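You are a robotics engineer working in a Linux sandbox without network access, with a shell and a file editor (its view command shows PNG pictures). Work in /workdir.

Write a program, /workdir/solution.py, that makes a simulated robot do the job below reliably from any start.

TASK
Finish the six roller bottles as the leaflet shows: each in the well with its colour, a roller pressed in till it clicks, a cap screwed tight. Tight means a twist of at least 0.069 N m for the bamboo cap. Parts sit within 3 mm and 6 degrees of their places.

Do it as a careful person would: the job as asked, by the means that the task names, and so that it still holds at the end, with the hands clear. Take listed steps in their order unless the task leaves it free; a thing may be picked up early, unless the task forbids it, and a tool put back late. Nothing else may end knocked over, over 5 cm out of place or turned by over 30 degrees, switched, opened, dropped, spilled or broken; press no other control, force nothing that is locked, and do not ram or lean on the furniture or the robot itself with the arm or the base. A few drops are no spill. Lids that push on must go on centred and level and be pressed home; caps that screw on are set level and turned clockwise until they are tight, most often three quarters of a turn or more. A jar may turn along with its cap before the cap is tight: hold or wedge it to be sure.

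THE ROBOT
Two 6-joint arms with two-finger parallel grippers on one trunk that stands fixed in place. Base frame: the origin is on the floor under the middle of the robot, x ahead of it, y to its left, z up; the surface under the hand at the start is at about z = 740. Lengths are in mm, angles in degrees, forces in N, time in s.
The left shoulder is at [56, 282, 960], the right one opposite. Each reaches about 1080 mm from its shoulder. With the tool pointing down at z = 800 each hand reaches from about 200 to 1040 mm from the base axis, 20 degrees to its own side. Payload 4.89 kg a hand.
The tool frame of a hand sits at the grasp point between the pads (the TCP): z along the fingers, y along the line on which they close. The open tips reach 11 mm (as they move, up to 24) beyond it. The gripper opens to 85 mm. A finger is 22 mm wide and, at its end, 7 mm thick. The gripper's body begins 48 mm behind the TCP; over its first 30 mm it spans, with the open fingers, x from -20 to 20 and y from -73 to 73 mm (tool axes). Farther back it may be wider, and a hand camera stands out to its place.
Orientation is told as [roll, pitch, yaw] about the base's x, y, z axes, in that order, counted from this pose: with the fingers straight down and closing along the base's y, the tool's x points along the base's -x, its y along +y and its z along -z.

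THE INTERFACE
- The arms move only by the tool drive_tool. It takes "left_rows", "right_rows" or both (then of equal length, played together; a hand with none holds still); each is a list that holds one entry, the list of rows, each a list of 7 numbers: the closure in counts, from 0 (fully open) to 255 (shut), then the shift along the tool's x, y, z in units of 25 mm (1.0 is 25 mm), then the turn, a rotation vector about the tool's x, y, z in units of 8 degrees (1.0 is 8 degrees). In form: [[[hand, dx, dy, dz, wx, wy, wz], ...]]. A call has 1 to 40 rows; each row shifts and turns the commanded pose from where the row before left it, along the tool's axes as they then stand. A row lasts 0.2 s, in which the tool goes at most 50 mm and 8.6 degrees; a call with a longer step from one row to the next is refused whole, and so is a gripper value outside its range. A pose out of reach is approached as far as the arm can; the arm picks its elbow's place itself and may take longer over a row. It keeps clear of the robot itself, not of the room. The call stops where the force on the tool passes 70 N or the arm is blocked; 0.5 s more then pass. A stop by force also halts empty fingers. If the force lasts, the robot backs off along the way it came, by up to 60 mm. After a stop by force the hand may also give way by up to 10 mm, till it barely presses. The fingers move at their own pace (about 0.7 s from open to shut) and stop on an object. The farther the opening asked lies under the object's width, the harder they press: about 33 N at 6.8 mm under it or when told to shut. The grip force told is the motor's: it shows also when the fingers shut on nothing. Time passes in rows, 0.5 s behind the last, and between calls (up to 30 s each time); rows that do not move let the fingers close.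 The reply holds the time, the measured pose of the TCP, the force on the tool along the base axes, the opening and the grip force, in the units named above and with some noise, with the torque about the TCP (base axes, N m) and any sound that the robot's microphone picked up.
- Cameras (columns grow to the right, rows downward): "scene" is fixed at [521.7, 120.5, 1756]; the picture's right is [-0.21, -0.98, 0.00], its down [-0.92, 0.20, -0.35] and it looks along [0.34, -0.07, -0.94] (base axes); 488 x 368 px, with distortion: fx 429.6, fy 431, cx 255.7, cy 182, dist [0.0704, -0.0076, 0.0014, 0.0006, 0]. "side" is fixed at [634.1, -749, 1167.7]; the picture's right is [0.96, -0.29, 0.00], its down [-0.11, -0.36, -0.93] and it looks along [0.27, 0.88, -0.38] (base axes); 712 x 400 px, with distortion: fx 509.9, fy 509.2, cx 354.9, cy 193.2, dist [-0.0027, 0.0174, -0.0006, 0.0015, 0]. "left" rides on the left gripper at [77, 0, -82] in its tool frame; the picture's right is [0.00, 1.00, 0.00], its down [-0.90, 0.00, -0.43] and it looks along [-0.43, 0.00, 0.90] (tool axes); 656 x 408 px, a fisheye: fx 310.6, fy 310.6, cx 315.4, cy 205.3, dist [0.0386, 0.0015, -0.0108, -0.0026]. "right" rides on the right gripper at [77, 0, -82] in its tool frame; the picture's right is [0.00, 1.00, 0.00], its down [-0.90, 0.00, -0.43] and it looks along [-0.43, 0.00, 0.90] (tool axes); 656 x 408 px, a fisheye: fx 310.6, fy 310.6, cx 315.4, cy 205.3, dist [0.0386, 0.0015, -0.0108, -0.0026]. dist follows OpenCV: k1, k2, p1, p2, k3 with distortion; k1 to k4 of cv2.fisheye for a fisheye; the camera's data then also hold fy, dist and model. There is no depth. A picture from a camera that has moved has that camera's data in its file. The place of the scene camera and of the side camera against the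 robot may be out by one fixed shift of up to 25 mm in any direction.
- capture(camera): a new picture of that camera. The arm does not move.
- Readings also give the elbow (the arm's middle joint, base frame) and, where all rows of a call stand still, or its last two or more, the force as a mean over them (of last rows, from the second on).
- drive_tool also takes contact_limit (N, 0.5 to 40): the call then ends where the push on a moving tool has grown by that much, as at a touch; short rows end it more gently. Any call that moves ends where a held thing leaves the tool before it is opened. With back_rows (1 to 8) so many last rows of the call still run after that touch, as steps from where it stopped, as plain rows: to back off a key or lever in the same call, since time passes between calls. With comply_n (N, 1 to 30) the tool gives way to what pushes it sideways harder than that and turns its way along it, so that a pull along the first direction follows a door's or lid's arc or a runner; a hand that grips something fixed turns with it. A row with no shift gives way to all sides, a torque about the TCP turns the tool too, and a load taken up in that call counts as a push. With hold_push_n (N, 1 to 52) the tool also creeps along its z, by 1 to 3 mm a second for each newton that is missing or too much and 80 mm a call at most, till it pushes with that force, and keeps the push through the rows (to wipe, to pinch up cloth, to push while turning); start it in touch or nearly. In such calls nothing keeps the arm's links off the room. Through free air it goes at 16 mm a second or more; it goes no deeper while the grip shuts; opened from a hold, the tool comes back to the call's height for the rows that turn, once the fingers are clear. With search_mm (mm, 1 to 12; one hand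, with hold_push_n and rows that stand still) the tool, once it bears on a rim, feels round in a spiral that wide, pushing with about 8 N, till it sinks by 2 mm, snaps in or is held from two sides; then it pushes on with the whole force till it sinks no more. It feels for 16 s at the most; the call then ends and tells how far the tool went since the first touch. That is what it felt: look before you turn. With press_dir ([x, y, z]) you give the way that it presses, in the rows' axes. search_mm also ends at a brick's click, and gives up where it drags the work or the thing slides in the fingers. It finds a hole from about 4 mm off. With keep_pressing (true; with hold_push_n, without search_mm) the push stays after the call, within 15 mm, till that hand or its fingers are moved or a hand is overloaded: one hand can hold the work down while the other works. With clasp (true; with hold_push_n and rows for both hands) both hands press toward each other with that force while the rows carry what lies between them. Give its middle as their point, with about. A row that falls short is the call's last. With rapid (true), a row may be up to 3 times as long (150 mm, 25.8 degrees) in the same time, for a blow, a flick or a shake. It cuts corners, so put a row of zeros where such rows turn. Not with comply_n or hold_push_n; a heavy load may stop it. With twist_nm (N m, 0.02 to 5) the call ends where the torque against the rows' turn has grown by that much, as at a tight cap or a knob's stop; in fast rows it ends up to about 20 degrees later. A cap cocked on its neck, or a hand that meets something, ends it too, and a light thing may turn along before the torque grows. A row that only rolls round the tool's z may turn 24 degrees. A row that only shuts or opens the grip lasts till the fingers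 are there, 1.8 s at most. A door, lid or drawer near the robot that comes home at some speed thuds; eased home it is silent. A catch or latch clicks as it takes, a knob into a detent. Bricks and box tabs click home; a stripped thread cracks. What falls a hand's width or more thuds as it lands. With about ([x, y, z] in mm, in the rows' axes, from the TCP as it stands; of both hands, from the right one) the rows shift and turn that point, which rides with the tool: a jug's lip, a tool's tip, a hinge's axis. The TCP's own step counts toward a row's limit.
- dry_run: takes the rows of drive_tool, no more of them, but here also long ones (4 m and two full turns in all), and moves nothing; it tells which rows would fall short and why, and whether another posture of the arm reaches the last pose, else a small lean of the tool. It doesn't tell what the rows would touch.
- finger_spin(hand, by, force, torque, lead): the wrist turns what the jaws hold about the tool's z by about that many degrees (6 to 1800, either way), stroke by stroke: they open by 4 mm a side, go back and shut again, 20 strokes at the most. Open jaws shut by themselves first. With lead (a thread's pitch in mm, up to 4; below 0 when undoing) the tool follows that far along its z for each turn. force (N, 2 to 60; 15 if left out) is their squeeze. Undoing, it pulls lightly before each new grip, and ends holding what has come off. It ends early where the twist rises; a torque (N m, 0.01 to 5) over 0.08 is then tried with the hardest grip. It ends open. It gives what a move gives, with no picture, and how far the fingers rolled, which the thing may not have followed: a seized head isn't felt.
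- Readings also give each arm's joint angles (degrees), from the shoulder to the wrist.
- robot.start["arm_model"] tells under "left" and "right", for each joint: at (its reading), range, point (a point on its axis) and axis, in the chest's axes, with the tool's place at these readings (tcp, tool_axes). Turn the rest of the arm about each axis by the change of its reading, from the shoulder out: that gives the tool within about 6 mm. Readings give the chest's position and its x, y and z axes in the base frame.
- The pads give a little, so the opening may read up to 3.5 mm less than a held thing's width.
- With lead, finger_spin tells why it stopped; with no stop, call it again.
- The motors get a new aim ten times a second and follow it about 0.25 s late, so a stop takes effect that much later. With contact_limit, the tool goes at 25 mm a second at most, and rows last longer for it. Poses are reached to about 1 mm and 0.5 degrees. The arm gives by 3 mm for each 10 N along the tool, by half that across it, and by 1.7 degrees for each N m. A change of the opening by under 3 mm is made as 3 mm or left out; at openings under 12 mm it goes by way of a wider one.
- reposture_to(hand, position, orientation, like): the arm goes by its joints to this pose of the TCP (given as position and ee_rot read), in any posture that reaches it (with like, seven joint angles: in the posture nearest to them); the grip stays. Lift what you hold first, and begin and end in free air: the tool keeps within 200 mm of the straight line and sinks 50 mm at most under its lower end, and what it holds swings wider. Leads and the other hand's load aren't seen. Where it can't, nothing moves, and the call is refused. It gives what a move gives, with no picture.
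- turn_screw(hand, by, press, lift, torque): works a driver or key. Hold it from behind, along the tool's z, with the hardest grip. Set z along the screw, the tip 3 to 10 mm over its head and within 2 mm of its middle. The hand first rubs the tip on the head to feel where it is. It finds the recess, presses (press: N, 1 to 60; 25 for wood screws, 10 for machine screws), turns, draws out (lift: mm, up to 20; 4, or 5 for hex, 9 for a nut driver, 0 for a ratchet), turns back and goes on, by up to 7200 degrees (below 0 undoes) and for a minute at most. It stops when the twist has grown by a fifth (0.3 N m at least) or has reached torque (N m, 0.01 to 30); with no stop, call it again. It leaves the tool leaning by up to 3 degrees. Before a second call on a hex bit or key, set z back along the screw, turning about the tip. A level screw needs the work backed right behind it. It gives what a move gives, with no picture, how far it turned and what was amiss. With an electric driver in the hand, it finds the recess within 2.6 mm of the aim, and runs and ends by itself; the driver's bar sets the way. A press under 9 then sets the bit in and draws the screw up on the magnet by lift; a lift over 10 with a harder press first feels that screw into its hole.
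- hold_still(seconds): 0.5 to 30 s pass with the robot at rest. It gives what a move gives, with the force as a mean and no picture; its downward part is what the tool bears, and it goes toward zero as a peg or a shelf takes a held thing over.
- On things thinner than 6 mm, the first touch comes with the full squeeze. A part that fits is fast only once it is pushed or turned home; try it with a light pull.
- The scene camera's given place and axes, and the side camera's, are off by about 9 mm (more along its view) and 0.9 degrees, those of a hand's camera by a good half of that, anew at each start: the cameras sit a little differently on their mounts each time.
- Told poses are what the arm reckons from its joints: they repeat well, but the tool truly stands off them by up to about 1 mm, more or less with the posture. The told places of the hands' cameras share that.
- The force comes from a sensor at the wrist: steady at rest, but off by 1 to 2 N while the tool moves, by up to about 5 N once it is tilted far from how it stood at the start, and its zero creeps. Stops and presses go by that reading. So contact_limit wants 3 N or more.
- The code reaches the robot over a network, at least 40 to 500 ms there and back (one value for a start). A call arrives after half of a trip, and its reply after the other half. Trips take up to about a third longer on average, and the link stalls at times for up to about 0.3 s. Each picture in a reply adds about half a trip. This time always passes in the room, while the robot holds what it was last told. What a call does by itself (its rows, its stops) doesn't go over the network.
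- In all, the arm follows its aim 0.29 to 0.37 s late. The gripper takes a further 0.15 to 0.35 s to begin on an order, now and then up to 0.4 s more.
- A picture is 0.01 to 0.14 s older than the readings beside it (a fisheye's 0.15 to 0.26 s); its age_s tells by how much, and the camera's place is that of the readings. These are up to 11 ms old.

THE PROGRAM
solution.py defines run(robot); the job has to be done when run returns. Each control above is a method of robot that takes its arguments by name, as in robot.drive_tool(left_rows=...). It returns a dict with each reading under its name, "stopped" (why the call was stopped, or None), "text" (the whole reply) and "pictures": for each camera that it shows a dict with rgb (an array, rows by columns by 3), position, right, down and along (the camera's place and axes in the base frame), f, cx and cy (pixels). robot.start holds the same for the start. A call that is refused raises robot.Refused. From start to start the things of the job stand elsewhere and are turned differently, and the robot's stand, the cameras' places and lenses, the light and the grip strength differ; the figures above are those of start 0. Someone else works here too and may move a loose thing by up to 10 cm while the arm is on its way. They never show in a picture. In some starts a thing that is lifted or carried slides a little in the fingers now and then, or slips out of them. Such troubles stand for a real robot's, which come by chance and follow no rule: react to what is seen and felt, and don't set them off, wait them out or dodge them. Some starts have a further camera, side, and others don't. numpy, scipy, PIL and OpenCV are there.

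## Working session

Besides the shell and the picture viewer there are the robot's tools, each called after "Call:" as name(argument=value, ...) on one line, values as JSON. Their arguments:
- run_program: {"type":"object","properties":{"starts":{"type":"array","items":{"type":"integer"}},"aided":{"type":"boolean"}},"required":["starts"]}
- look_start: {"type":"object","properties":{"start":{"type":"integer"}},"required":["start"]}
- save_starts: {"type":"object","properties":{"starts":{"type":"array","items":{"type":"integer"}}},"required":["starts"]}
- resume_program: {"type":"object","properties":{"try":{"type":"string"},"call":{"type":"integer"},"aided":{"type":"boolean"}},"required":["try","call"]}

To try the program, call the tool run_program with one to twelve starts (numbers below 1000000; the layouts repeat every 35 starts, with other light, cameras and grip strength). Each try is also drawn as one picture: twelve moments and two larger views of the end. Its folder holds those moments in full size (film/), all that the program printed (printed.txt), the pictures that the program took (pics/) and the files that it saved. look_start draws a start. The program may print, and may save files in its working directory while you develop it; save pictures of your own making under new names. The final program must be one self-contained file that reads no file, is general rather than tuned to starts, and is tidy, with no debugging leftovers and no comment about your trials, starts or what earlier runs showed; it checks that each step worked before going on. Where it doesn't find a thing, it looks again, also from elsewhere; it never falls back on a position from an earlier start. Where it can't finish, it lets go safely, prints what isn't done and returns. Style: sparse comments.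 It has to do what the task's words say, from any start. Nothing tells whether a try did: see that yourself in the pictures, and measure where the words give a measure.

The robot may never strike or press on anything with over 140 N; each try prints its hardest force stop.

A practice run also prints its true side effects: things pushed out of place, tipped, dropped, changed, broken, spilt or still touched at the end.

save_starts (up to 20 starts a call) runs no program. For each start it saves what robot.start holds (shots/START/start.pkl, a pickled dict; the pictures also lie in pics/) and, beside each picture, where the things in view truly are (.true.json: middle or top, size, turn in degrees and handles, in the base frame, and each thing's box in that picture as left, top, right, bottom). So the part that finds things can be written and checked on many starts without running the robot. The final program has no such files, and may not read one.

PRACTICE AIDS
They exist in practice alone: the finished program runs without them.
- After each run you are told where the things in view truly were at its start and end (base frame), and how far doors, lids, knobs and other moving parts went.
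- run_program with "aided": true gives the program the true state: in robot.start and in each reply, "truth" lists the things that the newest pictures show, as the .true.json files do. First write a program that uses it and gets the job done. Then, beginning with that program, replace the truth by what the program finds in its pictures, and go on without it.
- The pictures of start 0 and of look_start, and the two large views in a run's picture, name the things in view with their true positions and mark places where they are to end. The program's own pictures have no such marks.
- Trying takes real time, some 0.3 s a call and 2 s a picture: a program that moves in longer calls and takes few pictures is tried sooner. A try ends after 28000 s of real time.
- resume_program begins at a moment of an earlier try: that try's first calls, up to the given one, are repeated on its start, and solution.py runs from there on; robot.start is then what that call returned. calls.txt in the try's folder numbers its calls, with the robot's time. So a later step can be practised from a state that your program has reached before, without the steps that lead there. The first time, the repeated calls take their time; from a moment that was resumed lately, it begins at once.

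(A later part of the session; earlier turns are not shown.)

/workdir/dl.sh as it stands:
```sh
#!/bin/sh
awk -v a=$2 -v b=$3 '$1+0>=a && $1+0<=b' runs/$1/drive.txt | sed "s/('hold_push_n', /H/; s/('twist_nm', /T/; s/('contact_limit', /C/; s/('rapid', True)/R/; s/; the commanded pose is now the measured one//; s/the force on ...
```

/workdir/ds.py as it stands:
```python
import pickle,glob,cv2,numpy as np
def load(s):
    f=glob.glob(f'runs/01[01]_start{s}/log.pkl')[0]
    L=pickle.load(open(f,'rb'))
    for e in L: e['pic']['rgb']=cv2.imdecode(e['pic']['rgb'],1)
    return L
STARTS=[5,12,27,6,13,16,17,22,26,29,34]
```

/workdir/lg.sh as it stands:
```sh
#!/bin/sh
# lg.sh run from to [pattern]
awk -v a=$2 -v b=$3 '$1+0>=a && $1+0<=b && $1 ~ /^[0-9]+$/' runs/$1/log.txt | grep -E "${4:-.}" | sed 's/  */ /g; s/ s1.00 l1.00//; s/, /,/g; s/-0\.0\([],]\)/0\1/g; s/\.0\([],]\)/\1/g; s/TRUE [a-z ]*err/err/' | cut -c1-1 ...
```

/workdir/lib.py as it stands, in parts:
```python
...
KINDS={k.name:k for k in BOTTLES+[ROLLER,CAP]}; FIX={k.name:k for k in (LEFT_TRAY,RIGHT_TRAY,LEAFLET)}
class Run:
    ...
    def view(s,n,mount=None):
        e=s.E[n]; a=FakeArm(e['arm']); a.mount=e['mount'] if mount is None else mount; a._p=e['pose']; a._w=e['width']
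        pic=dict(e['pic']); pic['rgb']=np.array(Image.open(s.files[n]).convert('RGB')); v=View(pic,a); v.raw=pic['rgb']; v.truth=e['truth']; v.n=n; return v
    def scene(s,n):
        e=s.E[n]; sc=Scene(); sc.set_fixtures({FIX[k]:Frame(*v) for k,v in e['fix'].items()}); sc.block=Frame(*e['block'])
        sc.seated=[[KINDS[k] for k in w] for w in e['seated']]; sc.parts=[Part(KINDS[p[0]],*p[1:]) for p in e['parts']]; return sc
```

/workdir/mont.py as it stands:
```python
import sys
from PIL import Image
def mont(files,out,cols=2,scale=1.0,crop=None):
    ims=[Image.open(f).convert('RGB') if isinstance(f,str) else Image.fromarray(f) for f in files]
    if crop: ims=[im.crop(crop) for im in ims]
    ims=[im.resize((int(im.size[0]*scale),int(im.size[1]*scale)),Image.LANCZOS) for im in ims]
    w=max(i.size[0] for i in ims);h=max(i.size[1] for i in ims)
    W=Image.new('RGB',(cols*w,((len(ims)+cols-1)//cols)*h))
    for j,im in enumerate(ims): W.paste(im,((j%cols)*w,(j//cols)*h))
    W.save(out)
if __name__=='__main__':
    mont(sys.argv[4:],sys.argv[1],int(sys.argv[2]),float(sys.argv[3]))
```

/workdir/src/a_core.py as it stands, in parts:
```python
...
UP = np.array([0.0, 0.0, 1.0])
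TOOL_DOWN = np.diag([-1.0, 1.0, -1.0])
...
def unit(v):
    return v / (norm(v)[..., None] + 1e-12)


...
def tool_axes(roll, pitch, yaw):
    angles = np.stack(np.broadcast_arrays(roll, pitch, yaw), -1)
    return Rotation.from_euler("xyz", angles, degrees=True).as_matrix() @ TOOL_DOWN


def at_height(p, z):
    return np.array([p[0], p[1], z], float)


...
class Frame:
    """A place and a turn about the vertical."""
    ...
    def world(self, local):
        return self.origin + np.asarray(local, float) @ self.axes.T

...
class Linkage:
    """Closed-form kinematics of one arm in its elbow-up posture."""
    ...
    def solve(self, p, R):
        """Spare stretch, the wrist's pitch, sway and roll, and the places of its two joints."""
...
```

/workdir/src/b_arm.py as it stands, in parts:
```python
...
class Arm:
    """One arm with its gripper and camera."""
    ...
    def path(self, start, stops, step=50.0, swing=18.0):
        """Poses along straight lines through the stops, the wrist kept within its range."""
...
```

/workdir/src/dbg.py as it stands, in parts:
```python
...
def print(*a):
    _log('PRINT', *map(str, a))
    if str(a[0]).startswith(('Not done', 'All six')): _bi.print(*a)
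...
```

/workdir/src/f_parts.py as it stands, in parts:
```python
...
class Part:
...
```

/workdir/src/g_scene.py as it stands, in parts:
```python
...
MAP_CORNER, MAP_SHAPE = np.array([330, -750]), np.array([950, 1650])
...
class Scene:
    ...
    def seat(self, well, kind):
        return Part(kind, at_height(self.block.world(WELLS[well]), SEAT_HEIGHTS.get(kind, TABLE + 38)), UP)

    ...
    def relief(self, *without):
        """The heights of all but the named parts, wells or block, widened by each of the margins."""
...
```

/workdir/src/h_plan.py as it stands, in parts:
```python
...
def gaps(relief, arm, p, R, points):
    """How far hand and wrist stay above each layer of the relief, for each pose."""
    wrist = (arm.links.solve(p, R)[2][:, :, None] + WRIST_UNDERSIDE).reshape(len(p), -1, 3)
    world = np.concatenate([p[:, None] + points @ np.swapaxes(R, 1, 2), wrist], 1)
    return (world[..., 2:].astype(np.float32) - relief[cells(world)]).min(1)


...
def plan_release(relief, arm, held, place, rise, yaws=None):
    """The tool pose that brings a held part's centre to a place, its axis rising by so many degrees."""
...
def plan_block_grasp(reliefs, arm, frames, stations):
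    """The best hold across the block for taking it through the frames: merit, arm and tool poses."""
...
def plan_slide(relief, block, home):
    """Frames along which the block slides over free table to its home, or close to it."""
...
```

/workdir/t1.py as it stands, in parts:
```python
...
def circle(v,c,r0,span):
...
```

```bash
cd /workdir
./lg.sh 017_start27 300 560 'track_block' | cut -c1-150;  ./lg.sh 017_start0 945 965; ./lg.sh 017_start16 1500 1625 | grep -v -E 'track_block|fetch|mount [0-9]|screw_cap [0-9]|recover|!!|=lower|INHAND' | cut -c1-150
```

```text
 328 =track_block v72 F(581.7,60,89.9) err[-0.3,1]
 355 =track_block v75 F(581.5,60.7,90.3) err[-0.5,1.7]
 538 =track_block v147 F(584.8,60.9,91.3) err[0.8,-0.1]
 545 =track_block v148 F(585.1,60.9,90.9) err[1.1,0.9]
 953 =lower [617.9,2.8,848.7] 4.86
 953 =feel -1.14
 954 return_block
 956 =track_block v128 F(608.9,102.7,-89.4) err[-2.1,-0.3]
 956 =locate_block F(608.9,102.7,-89.4)
 956 !! take_block there is no room to take the block
 956 PRINT putting the block back: there is no room to take the block
 956 recover
 957 return_block
 959 =track_block v129 F(609.4,102.5,-89.4) err[-1.6,-0.5]
 959 =locate_block F(609.4,102.5,-89.4)
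 959 !! take_block there is no room to take the block
 959 PRINT putting the block back: there is no room to take the block
 959 recover
 960 return_block
 962 =track_block v130 F(609.3,102.4,-89.4) err[-1.7,-0.6]
 962 =locate_block F(609.3,102.4,-89.4)
 962 !! take_block there is no room to take the block
 962 PRINT putting the block back: there is no room to take the block
 962 recover
 964 PRINT Not done: putting the block back
 964 real 2115 cpu 103
1502 =inspect <cap [578.7,-269.9,750.5] ax[1,-0.01,0] s0.47 l0.10> v241 err[-0.3,0.1,0.5] tilt90
1502 pick <cap [578.7,-269.9,750.5] ax[1,-0.01,0] s0.47 l0.10> G(m6.3 right [582.1,-268.6,767.4] R[0,13,22] o43 b7.6 d0)
1507 =pick <cap [0,0,17.4] ax[-0.97,0,-0.23]> 20.00
1512 =set_down <cap [579.8,-270,750.5] ax[1,0,0] s0.20 l1.00>
1512 PRINT orange bottle,cap: the cap could not be taken the right way round
1513 inspect <cap [1017.4,-106.3,752.4] ax[0.25,-0.96,0.13] s0.37 l0.01>
1517 =inspect <cap [1017.4,-106.1,750.5] ax[-0.27,0.96,0] s0.42 l0.06> v243 err[-0.6,-0.1,0.5] tilt90
1517 pick <cap [1017.4,-106.1,750.5] ax[-0.27,0.96,0] s0.42 l0.06> G(m2.2 right [1011,-135.1,765.7] R[0,48,-102] o45 b1.8 d0)
1521 PRINT orange bottle,cap: the cap is not in the fingers
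1532 inspect <cap [1013.1,-100.1,754] ax[-0.64,0.72,0.26] s0.36 l0.02>
1544 =inspect <cap [1014.2,-100.7,750.5] ax[0.6,-0.8,0] s0.42 l0.01> v253 err[0.2,-0.7,0.5] tilt90
1544 pick <cap [1014.2,-100.7,750.5] ax[0.6,-0.8,0] s0.42 l0.01> G(m-14.9 right [1003,-115,791.3] R[0,-57,52] o46 b-13.7 d0)
1544 PRINT orange bottle,cap: there is no room to take the cap
1545 inspect <cap [821.2,-169.9,758.5] ax[0.77,0.64,0] s0.30 l0.00>
1549 =inspect <cap [821.7,-171,758.5] ax[-0.8,-0.6,0] s0.48 l0.08> v255 
1549 pick <cap [821.7,-171,758.5] ax[-0.8,-0.6,0] s0.48 l0.08> G(m8.0 right [809.9,-179.9,774.2] R[0,45,-143] o33 b6.5 d1)
1554 =pick <cap [-0.6,0,20.8] ax[-0.71,0,-0.71]> 20.30
1563 =locate_block F(584.2,113.4,-91.9)
1587 =twist 0.14 [589.9,54.2,836.2]
1591 =twist 0.11 [591,53,837.4]
1595 =twist 0.12 [590.3,52.9,836.5]
1599 =twist 0.13 [590.1,53.3,836.4]
1610 =feel -0.43
1611 inspect <cap [1014.2,-100.7,750.5] ax[0.6,-0.8,0] s0.42 l0.01>
1619 =inspect <cap [1013.8,-100.1,750.5] ax[-0.61,0.79,0] s0.41 l0.06> v261 err[-0.2,-0.1,0.5] tilt90
1619 pick <cap [1013.8,-100.1,750.5] ax[-0.61,0.79,0] s0.41 l0.06> G(m-14.4 right [1003.1,-114.8,788.1] R[0,58,-126] o47 b-11.6 d0)
1619 PRINT pink bottle,cap: there is no room to take the cap
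1620 inspect <cap [1013.8,-100.1,750.5] ax[-0.61,0.79,0] s0.41 l0.06>
```

```bash
cd /workdir && cat > t32.py <<'E'
from lib import *
r=Run('017_start16')
ims=[r.view(n).raw for n in (242,243,252,253)]
mont(ims,'v/a.png',2,1)
E
python t32.py
```

```text
(no output)
```

View /workdir/v/a.png

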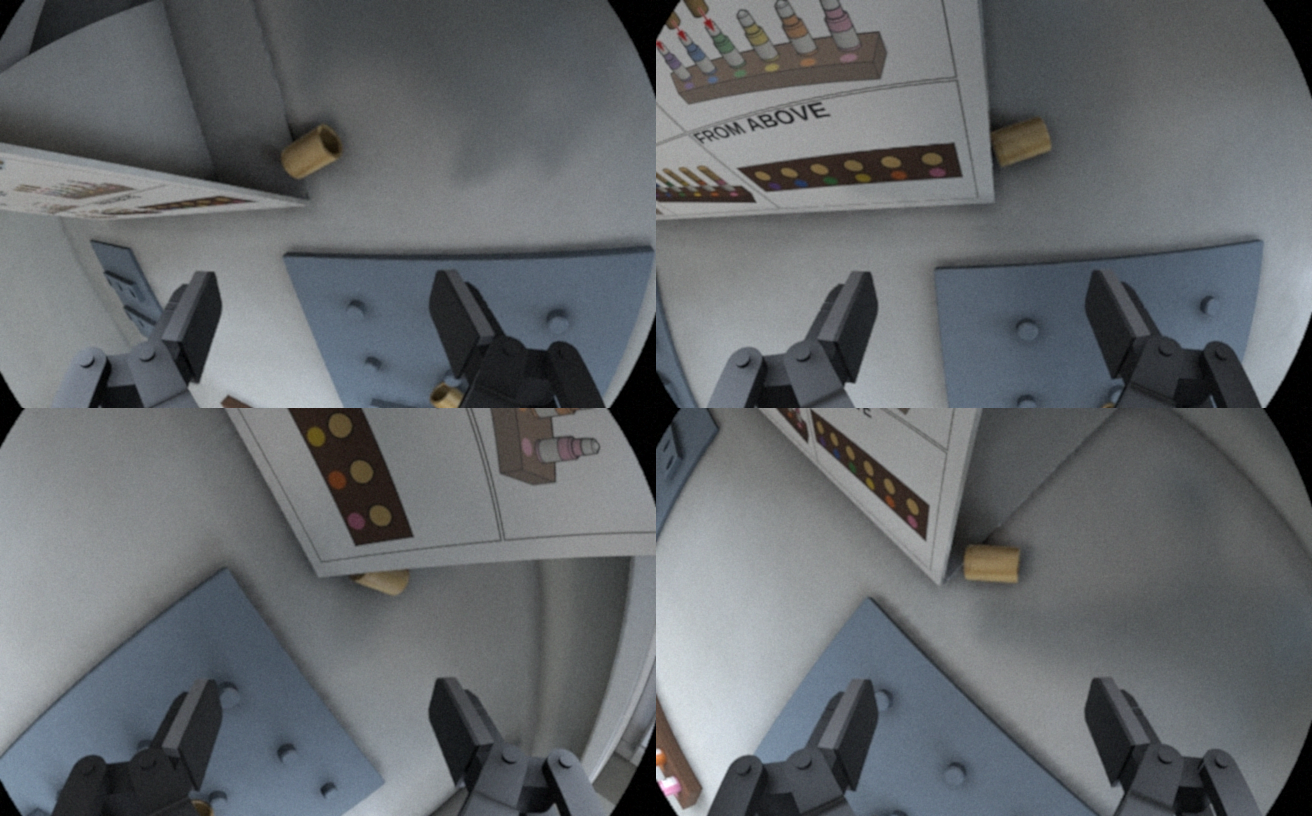

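```bash
cd /workdir && cat >> lib.py <<'E'
class PArm:
    def __init__(s,side,w=85.5): s.side=side; s.name='left' if side>0 else 'right'; s.links=Linkage(side); s.w=w; s.held=s.load=None; s.opening=w
    def width(s): return s.w
    points=Arm.points; path=Arm.path
def eul(R): return np.round(Rotation.from_matrix(R@TOOL_DOWN).as_euler('xyz',degrees=True)).astype(int).tolist()
def topview(sc,frames=(),marks=()):
    im=cv2.cvtColor(((sc.relief()[...,0]-735)*4).clip(0,255).astype(np.uint8),cv2.COLOR_GRAY2RGB)
    for f in frames:
        P=f.world(np.array([(1,1,0),(-1,1,0),(-1,-1,0),(1,-1,0)])*[124,29,0])[:,:2]-MAP_CORNER
        cv2.polylines(im,[P[:,::-1].round().astype(np.int32)],True,(255,0,0),1)
    for m in marks: cv2.circle(im,tuple((np.array(m[:2])-MAP_CORNER)[::-1].round().astype(int).tolist()),4,(0,255,0),-1)
    return np.ascontiguousarray(im[100:800,250:1400][::-1,::-1])
E
grep -m3 '=locate_block' runs/017_start0/log.txt | head -1; grep -m1 '=locate_block' runs/017_start16/log.txt; for s in 5 6 12 13 22 27; do grep -m1 '=locate_block' runs/017_start$s/log.txt; awk '/return_block/{f=1} f' runs/017_start$s/log.txt | grep -E '=locate|=take'; done | sed 's/  */ /g'
```

```text
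  54   =locate_block F(854.6,125.8,341.2)
  54   =locate_block F(748.3,130.2,345.9)
 54 =locate_block F(856.1,-52.1,345.4)
 954 =locate_block F(621.5,61.5,-90.3)
 958 =take_block right [[622.0,181.8,766.3],R[0,25,90]] [[739.7,-21.7,766.3],R[0,25,165]]
 963 =locate_block F(853.8,-53.8,-15.5)
 54 =locate_block F(750.4,13.3,334.2)
 953 =locate_block F(593.3,62.0,-90.0)
 957 =take_block right [[593.3,182.3,766.3],R[0,25,90]] [[642.1,65.6,766.3],R[0,25,154]]
 962 =locate_block F(749.2,12.7,-25.8)
 54 =locate_block F(823.0,200.2,140.9)
1087 =locate_block F(590.3,86.6,86.1)
1092 =take_block left [[598.4,205.0,766.1],R[0,20,86]] [[730.9,275.1,766.1],R[0,20,141]]
1097 =locate_block F(822.3,199.5,140.4)
 54 =locate_block F(805.7,18.3,83.9)
 895 =locate_block F(602.2,58.7,89.4)
 899 =take_block right [[600.9,-61.5,766.3],R[0,-25,89]] [[792.9,-101.2,766.3],R[0,-25,84]]
 904 =locate_block F(806.3,18.2,84.0)
 54 =locate_block F(837.6,156.6,335.8)
1233 =locate_block F(584.7,66.3,-89.8)
1237 =take_block right [[584.3,186.5,766.3],R[0,25,90]] [[727.9,205.8,766.3],R[0,25,156]]
1242 =locate_block F(836.1,155.7,-24.4)
 54 =locate_block F(731.9,159.5,151.6)
1002 =locate_block F(586.4,65.7,90.5)
1006 =take_block right [[585.5,177.7,769.5],R[0,0,90]] [[633.4,212.9,769.5],R[0,0,152]]
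1011 =locate_block F(733.9,159.1,151.2)
```

```bash
cd /workdir && cat > t32.py <<'E'
from lib import *
ims=[]
for s,n,home in ((0,130,Frame([854.6,125.8,0],341.2)),(16,-1,Frame([748.3,130.2,0],345.9))):
    r=Run(f'017_start{s}'); sc=r.scene(n); print([(p.kind.name,p.centre.round().tolist(),round(p.score,2)) for p in sc.parts])
    frames=plan_slide(sc.relief(sc.block,*range(6)),sc.block,home)
    reliefs=[sc.relief(sc.block)]+[sc.relief(sc.block,*range(6))]*len(frames)
    for a in (1,-1): m,_,P=plan_block_grasp(reliefs,PArm(a),frames,[-112,-104,-96,-88,88,96,104,112]); print(m,P[0][0],eul(P[0][1]))
    ims.append(topview(sc,frames[::3]))
mont(ims,'v/a.png',2,0.6)
E
python t32.py
```

```text
[('roller', [980.0, 98.0, 771.0], np.float64(0.19)), ('roller', [1032.0, 195.0, 747.0], np.float64(0.28)), ('pink bottle', [617.0, 20.0, 774.0], np.float64(0.15)), ('purple bottle', [618.0, 180.0, 774.0], np.float64(0.15)), ('roller', [751.0, -181.0, 747.0], np.float64(0.33)), ('roller', [758.0, -98.0, 747.0], np.float64(0.32))]
-13.839717601320997 [608.50252796 190.45191527 763.47856705] [0, 0, -89]
-98.53 [608.50252796 190.45191527 763.47856705] [0, 0, -89]
[('purple bottle', [569.0, 190.0, 760.0], np.float64(0.17)), ('blue bottle', [574.0, 164.0, 770.0], np.float64(0.14)), ('orange bottle', [586.0, 75.0, 774.0], np.float64(0.14)), ('pink bottle', [575.0, 27.0, 774.0], np.float64(0.17)), ('roller', [711.0, -163.0, 764.0], np.float64(0.26)), ('cap', [580.0, -270.0, 751.0], 0.2), ('cap', [1014.0, -100.0, 751.0], np.float64(0.4))]
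-13.834195314882718 [581.89600615  25.4801233  763.47856705] [0, 0, -92]
-13.832419357034345 [587.5845848  201.38816767 763.47856705] [0, 0, 88]
```

View /workdir/v/a.png

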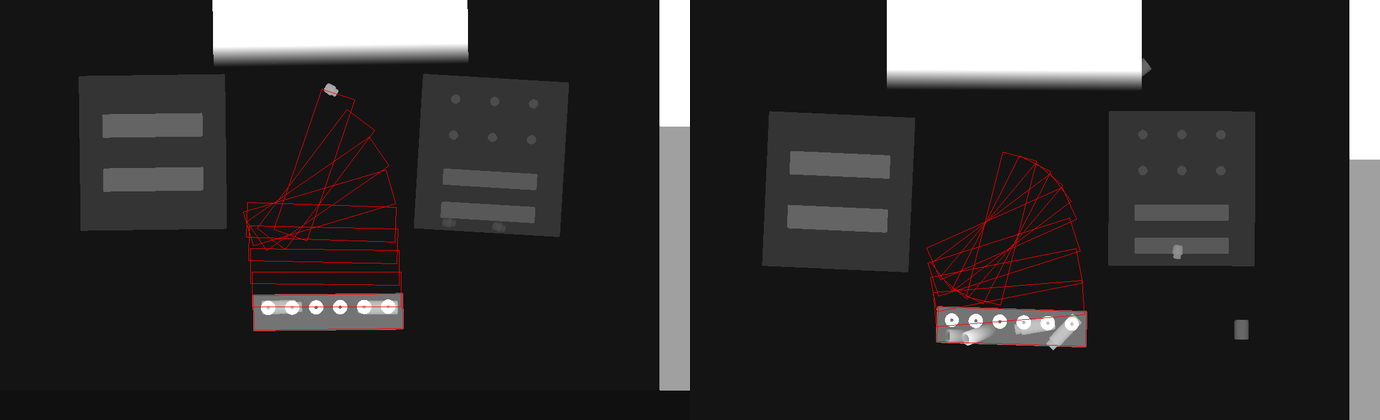

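```bash
cd /workdir; for s in 0 5 6 12 13 16 22 27; do echo "== $s"; awk '/screw_cap [0-9]/{if(l)print l; l=""} /=twist/{l=l" "$3} /=feel/{if(l)l=l" feel "$3} END{print l}' runs/017_start$s/log.txt | tr '\n' '|'; echo; done; grep -h SLIP runs/017_*/log.txt | sed 's/  */ /g' | awk '{print $3,$4}' | tr '\n' ' ' | cut -c1-3000
```

```text
== 0
 0.29 0.29 feel -1.13| 0.23 0.23 feel -1.04| 0.23 0.25 feel -0.94| 0.06 0.07 0.08 0.11| 0.26 0.23 feel -1.13| 0.18 0.17 feel -0.94| 0.13 0.14 feel -1.14|
== 5
 0.24 0.27 feel -0.63| 0.30 0.28 feel -0.74| 0.27 0.28 feel -0.64| 0.26 0.26 feel -0.43| 0.29 0.30 feel -0.64| 0.26 0.23 feel -0.53|
== 6
 0.26 0.26 feel -0.44| 0.24 0.18 feel -0.64| 0.09 0.09 0.08 0.05| 0.22 0.15 feel -0.54| 0.16 0.16 feel -0.44| 0.22 0.23 feel -0.43| 0.09 0.12 0.11 0.09| 0.27 0.27 feel -0.64|
== 12
 0.23 0.26 feel -1.04| 0.24 0.24 feel -1.14| 0.25 0.26 feel -0.94| 0.14 0.10 0.13 0.11| 0.28 0.27 feel -1.03| 0.21 0.23 feel -1.03| 0.18 0.14 feel -1.24|
== 13
 0.25 0.21 feel -1.44| 0.16 0.17 feel -1.14| 0.16 0.16 feel -1.24| 0.21 0.18 feel -1.24| 0.19 0.18 feel -1.34| 0.30 0.32 feel -1.54|
== 16
 0.13 0.11 0.12 0.11| 0.15 0.14 feel -0.54| 0.17 0.16 feel -0.64| 0.13 0.11 0.09 0.10| 0.15 0.15 feel -0.33| 0.14 0.11 0.12 0.13 feel -0.43||
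== 22
 0.27 0.28 feel -0.14| 0.21 0.23 feel -0.34| 0.29 0.30 feel -0.23| 0.21 0.20 feel -0.33| 0.22 0.18 feel -0.44| 0.14 0.15 feel -0.34|
== 27
 0.23 0.21 feel -0.73| 0.20 0.19 feel -0.93| 0.13 0.14 feel -0.83| 0.20 0.19 feel -0.73| 0.09 0.09 0.11 0.07| 0.17 0.17 feel -0.64|
[-1.1,-0.7,2.3] tilt-1 [-0.1,-0.0,0.5] tilt4 [1.3,0.2,1.7] tilt-0 [-1.0,-0.3,1.3] tilt1 [1.9,-0.7,1.0] tilt-0 [0.8,-0.3,0.9] tilt2 [0.1,0.1,0.6] tilt-2 [0.8,-0.4,-0.1] tilt2 [1.2,0.6,1.1] tilt4 [-1.4,1.0,-0.2] tilt-0 [0.5,0.2,1.7] tilt-0 [1.7,-0.4,0.0] tilt-0 [-1.6,0.2,1.3] tilt5 [-0.5,-0.3,0.1] tilt-4 [0.0,0.2,-0.5] tilt0 [-4.6,0.2,-4.9] tilt49 [-14.1,-3.7,3.3] tilt75 [0.1,-0.4,1.8] tilt-0 [-0.3,-0.7,0.4] tilt0 [0.3,0.2,0.2] tilt8 [0.7,-0.2,0.7] tilt1 [-2.7,-0.0,-1.0] tilt-2 [2.1,0.2,1.5] tilt1 [-1.5,-0.7,-0.5] tilt1 [0.0,0.5,0.5] tilt0 [1.5,0.4,-0.5] tilt-0 [-0.1,-1.0,0.7] tilt-0 [-0.1,-0.4,0.4] tilt5 [0.5,-0.1,0.2] tilt-0 [-0.3,0.1,0.1] tilt4 
```

```bash
cd /workdir && ./lg.sh 017_start0 660 742 'locate|twist|lower'; ./dl.sh 017_start0 670 692 | cut -c1-130; echo; ./dl.sh 017_start0 712 733 | cut -c1-130
```

```text
 660 =lower [611,69.9,837.6] 3.41
 664 =locate_block F(609,100.8,-89.3)
 666 =lower [617.2,80.9,837.6] 0.68
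 684 =lower [605.6,80.7,791.4] -1.05
 687 =twist 0.06 [616.5,81.8,836.3]
 691 =twist 0.07 [617.7,80.9,836.4]
 695 =twist 0.08 [617.4,80.4,836.6]
 699 =twist 0.11 [617.4,81.2,836.8]
 708 =locate_block F(608.8,101,-89.2)
 710 =lower [617.1,81.1,837.6] 0.68
 730 =lower [605.4,81,791.4] -1.06
 733 =twist 0.26 [616.9,81.3,836.9]
 737 =twist 0.23 [616.8,81.2,836.8]
670 r n1 [] [617.7,81.1,835.8] [-0.2,-0.1,-120.1] [-0.3,1.7,0.0] [-0.24,-0.03,0.01] 28.4  
671 r n15 [R] [617.2,80.5,832.9] [0.1,0.0,-168.7] [-0.2,1.7,0.1] [-0.26,-0.02,-0.01] 28.4  
672 r n3 [] [617.4,81.2,835.8] [0.1,0.0,-168.3] [-0.2,1.3,0.0] [-0.19,-0.02,-0.01] 28.4  
673 r n1 [] [617.4,81.2,835.9] [0.1,0.0,-168.3] [-0.4,1.5,0.1] [-0.2,-0.04,-0.01] 20.4  
674 r n16 [H10)] [618.0,81.5,833.5] [0.2,-0.1,-119.9] [-2.0,0.5,9.1] [-0.28,0.07,0.0] 20.4  
675 r n1 [] [618.0,81.1,833.5] [0.1,0.0,-119.9] [-1.2,2.3,4.1] [-0.16,-0.05,-0.01] 20.4  
676 r n1 [] [618.0,81.0,833.6] [0.1,0.0,-120.0] [-0.4,1.6,-0.3] [-0.24,-0.04,-0.01] 28.4  
677 r n15 [R] [617.2,81.0,833.8] [-0.1,-0.2,-168.7] [-0.1,1.5,-0.7] [-0.21,0.01,-0.01] 28.4  
678 r n1 [] [616.0,81.2,833.7] [-0.1,-0.2,-168.7] [0.0,1.5,-0.1] [-0.22,0.0,-0.01] 20.4  
679 r n9 [H10)] [618.1,81.2,832.9] [-0.1,-0.3,47.9] [1.3,1.4,11.0] [-0.33,0.02,0.01] 20.0  
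680 r n1 [] [618.0,80.9,833.1] [0.1,-0.4,47.3] [1.4,2.3,3.5] [-0.24,-0.12,0.01] 20.0  
681 r n1 [] [616.9,80.1,831.1] [-0.1,0.0,47.3] [-0.9,2.2,0.4] [-0.31,-0.12,-0.01] 28.4  
682 r n9 [R] [616.8,81.4,836.3] [-0.1,-0.2,-168.3] [-0.4,1.6,-0.6] [-0.22,-0.03,-0.03] 28.4  
683 l n12 [] [565.8,80.5,809.5] [0.0,-51.1,0.7] [-1.5,2.2,0.8] [-0.19,-0.09,-0.25] 28.4  
684 l n18 [C4)] [606.4,81.5,790.7] [0.0,-51.1,0.7] [-1.4,1.7,-0.1] [-0.16,-0.18,-0.22] 28.4  
685 l n1 [] [606.3,81.4,790.8] [0.0,-51.1,0.7] [-1.9,1.4,0.6] [-0.16,-0.17,-0.22] 20.0  
686 r n1 [] [616.8,81.6,836.4] [-0.1,-0.2,-168.3] [-0.3,1.7,-0.5] [-0.24,-0.04,-0.01] 20.0  
687 r n9 [] [616.5,81.8,836.3] [0.0,-0.1,146.8] [0.3,1.6,-1.0] [-0.15,0.02,0.05] 20.0  
688 r n1 [] [616.5,81.8,836.3] [0.0,-0.1,146.8] [0.0,1.1,-0.5] [-0.17,-0.01,-0.01] 28.4  
689 r n4 [R] [617.4,80.4,836.3] [-0.1,-0.1,-168.7] [0.0,1.6,-0.4] [-0.25,0.01,-0.01] 28.4  
690 r n1 [] [617.3,80.9,836.5] [-0.2,-0.1,-168.2] [-0.8,3.5,-0.1] [-0.12,-0.01,0.0] 20.4  
691 r n9 [] [617.7,80.9,836.4] [-0.1,-0.1,146.6] [0.1,2.8,0.0] [-0.19,-0.04,0.07] 20.4  
692 r n1 [] [617.6,79.9,836.4] [-0.1,0.0,146.6] [0.0,1.6,-0.2] [-0.21,-0.06,-0.01] 28.4  

712 r n16 [H10)] [617.4,81.5,836.9] [0.1,-0.3,-120.1] [-3.0,-0.1,9.6] [-0.31,0.12,0.06] 20.4  
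713 r n1 [] [617.4,81.6,836.9] [0.1,-0.3,-120.3] [-1.3,1.0,4.3] [-0.27,0.04,0.0] 20.4  
714 r n1 [] [617.4,81.5,837.0] [0.1,-0.3,-120.3] [-0.1,2.0,-0.2] [-0.29,0.0,0.0] 28.4  
715 r n16 [R] [617.4,81.1,833.2] [-0.1,0.1,-168.3] [-0.1,1.6,0.0] [-0.23,-0.01,0.0] 28.4  
716 r n3 [] [616.3,81.3,835.4] [-0.1,0.1,-168.3] [0.1,1.3,-0.6] [-0.18,0.03,-0.01] 28.4  
717 r n1 [] [616.3,81.2,835.4] [-0.1,0.1,-168.3] [0.4,1.4,-0.4] [-0.22,0.08,-0.01] 20.0  
718 r n16 [H10)] [616.8,81.1,834.4] [0.1,0.0,-120.3] [-2.5,0.4,10.2] [-0.35,0.11,0.06] 20.0  
719 r n1 [] [616.8,81.1,834.5] [0.2,0.0,-120.5] [-1.0,1.2,4.1] [-0.26,0.07,-0.01] 20.0  
720 r n1 [] [616.8,81.0,834.5] [0.2,0.0,-120.5] [0.0,2.0,-0.1] [-0.28,0.01,-0.01] 28.0  
721 r n16 [R] [616.6,81.3,833.6] [-0.1,-0.3,-168.2] [0.1,1.7,-0.8] [-0.24,0.03,-0.01] 28.4  
722 r n3 [] [616.7,81.3,835.6] [0.1,0.2,-168.3] [0.1,2.1,-0.3] [-0.31,0.02,-0.02] 28.4  
723 r n1 [] [616.7,81.3,835.6] [0.1,0.2,-168.3] [0.1,2.0,0.0] [-0.3,0.02,-0.03] 20.4  
724 r n9 [H10)] [617.8,81.2,835.2] [-0.2,-0.2,47.7] [1.0,0.3,8.9] [-0.34,0.03,0.03] 20.4  
725 r n1 [] [617.5,80.9,835.2] [-0.2,-0.4,47.6] [0.7,2.3,5.6] [-0.28,-0.03,-0.02] 20.4  
726 r n1 [] [617.5,81.0,835.2] [-0.2,-0.4,47.6] [-0.2,1.9,0.0] [-0.28,-0.01,-0.02] 28.4  
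727 r n9 [R] [616.4,81.1,833.9] [-0.1,-0.2,-168.4] [0.2,1.3,-0.3] [-0.19,0.05,-0.02] 28.4  
728 r n3 [] [617.0,81.0,836.9] [-0.1,-0.2,-168.4] [-0.3,1.8,0.1] [-0.26,-0.03,-0.03] 28.4  
729 l n12 [] [565.0,80.4,809.4] [0.0,-50.9,0.9] [-1.3,2.1,0.5] [-0.18,-0.09,-0.27] 28.4  
730 l n18 [C4)] [606.1,81.3,790.4] [0.0,-50.9,0.9] [-1.2,1.9,-0.2] [-0.18,-0.17,-0.24] 28.4  
731 l n1 [] [606.1,81.4,790.7] [0.0,-50.9,0.9] [-1.5,1.7,0.0] [-0.16,-0.22,-0.23] 20.0  
732 r n1 [] [616.9,81.4,837.0] [-0.1,-0.2,-168.4] [-0.1,2.1,-0.2] [-0.24,0.03,-0.03] 20.0  
733 r n9 [] [616.9,81.3,836.9] [0.0,-0.2,147.3] [0.1,1.1,-0.2] [-0.17,0.04,0.23] 20.4  
```

```bash
cd /workdir && grep -h HEARD runs/017_*/log.txt | awk '{print $3}' | sort | uniq -c; cat > t32.py <<'E'
from lib import *
r=Run('017_start16'); sc=r.scene(33); sc.parts=[p for p in sc.parts if p.kind.name!='blue bottle']
a=PArm(1,19.5); a.held=Part(KINDS['blue bottle'],[3.3,0,26.9],[-.71,0,-.71]); a.aim=(np.array([591.8,342.9,796.3]),tool_axes(0,45,7))
p,R=plan_release(sc.relief(1),a,a.held,sc.seat(1,a.held.kind).centre,90); print(p,eul(R),a.links.solve(p,R)[:2],a.links.solve(*a.aim)[:2])
rel=sc.relief(); room=gaps(rel,a,p[None],R[None],a.points())[0,3]; p=p+UP*np.clip(22-room,43,130); print(p)
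start=a.aim
for rise, back in (None, 0), (0, 0), (30, 20), (70, 20), (50, 70), (130, 50), (70, 150), (180, 150), (180, 280):
    stops=[(p,R)]
    if rise is not None:
        top = max(start[0][2], p[2]) + rise
        stops = [(at_height(q - back * unit(q - a.links.base), top), Q) for q, Q in (start, (p, R))] + stops
    ps, Rs = map(np.array, zip(*a.path(start, stops, 20, 8)))
    print(rise,back,a.links.solve(ps,Rs)[0].min().round(),gaps(rel,a,ps,Rs,a.points())[:,3].min())
E
python t32.py
```

```text
     47 snap
      1 thud
[584.59487542 154.0322464  799.35462479] [0, -45, 82] (np.float64(257.69126009068395), array([ -20.38034944,   41.03344429, -119.5050769 ])) (np.float64(191.789167153677), array([-44.99838248,  -0.43051907,  -0.43053123]))
[584.59487542 154.0322464  842.35462479]
None 0 192.0 -35.543762
0 0 184.0 -23.0708
30 20 192.0 -6.0
70 20 186.0 -3.5
50 70 192.0 -11.0
130 50 191.0 -2.4285889
70 150 192.0 -13.222229
180 150 192.0 -6.0
180 280 192.0 -10.411743
```

```bash
cd /workdir && cat >> t32.py <<'E'
print(gaps(rel,a,ps,Rs,a.points())[:,3].round())
print([(p.kind.name,p.centre.round().tolist(),round(p.score,2)) for p in sc.parts if p.centre[0]<760]); print(sc.block.origin,sc.seated)
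E
python t32.py | tail -8; ./dl.sh 017_start16 106 108
```

```text
130 50 191.0 -2.4285889
70 150 192.0 -13.222229
180 150 192.0 -6.0
180 280 192.0 -10.411743
[ 30.  42.  55.  67.  80.  92. 105. 118. 130. 143. 155. 168. 180. 194. 206. 219. 232. 244. 257. 256. 254. 253. 251. 248. 245. 242. 240. 237. 235. 233. 231. 230. 229. 228. 228. 229. 230. 219. 209.
 198. 187. 176. 165. 155. 144. 134. 123. 113. 102.  67.  51.   0. -10.  25.]
[('roller', [750.0, -119.0, 755.0], np.float64(0.59)), ('roller', [693.0, -212.0, 755.0], np.float64(0.57)), ('roller', [697.0, -315.0, 747.0], np.float64(0.35)), ('roller', [647.0, -85.0, 747.0], np.float64(0.29))]
[578.52168014 110.61125425   0.        ] [[Kind(name='purple bottle', profile=((-32, 10), (22, 10), (22.1, 7.2), (32, 7.2)), grip=(-32, 22), bare=(-8, 45), entry=(18, 0), hue=-96, strength=0.48, hollow=1, taper=0.0)], [], [], [], [], []]
106 l n1 [] [591.7,343.0,766.8] [0.0,45.0,7.1] [-1.9,-0.3,0.0] [-0.01,-0.18,0.04] 19.5  
107 l n4 [] [591.8,343.0,796.7] [0.0,44.9,7.1] [-2.2,0.0,-0.9] [-0.03,-0.16,0.05] 19.5  
108 l n3 [] [591.7,343.1,806.8] [0.0,44.9,7.1] [-2.7,-0.2,-0.6] [-0.01,-0.24,0.03] 19.5  
```

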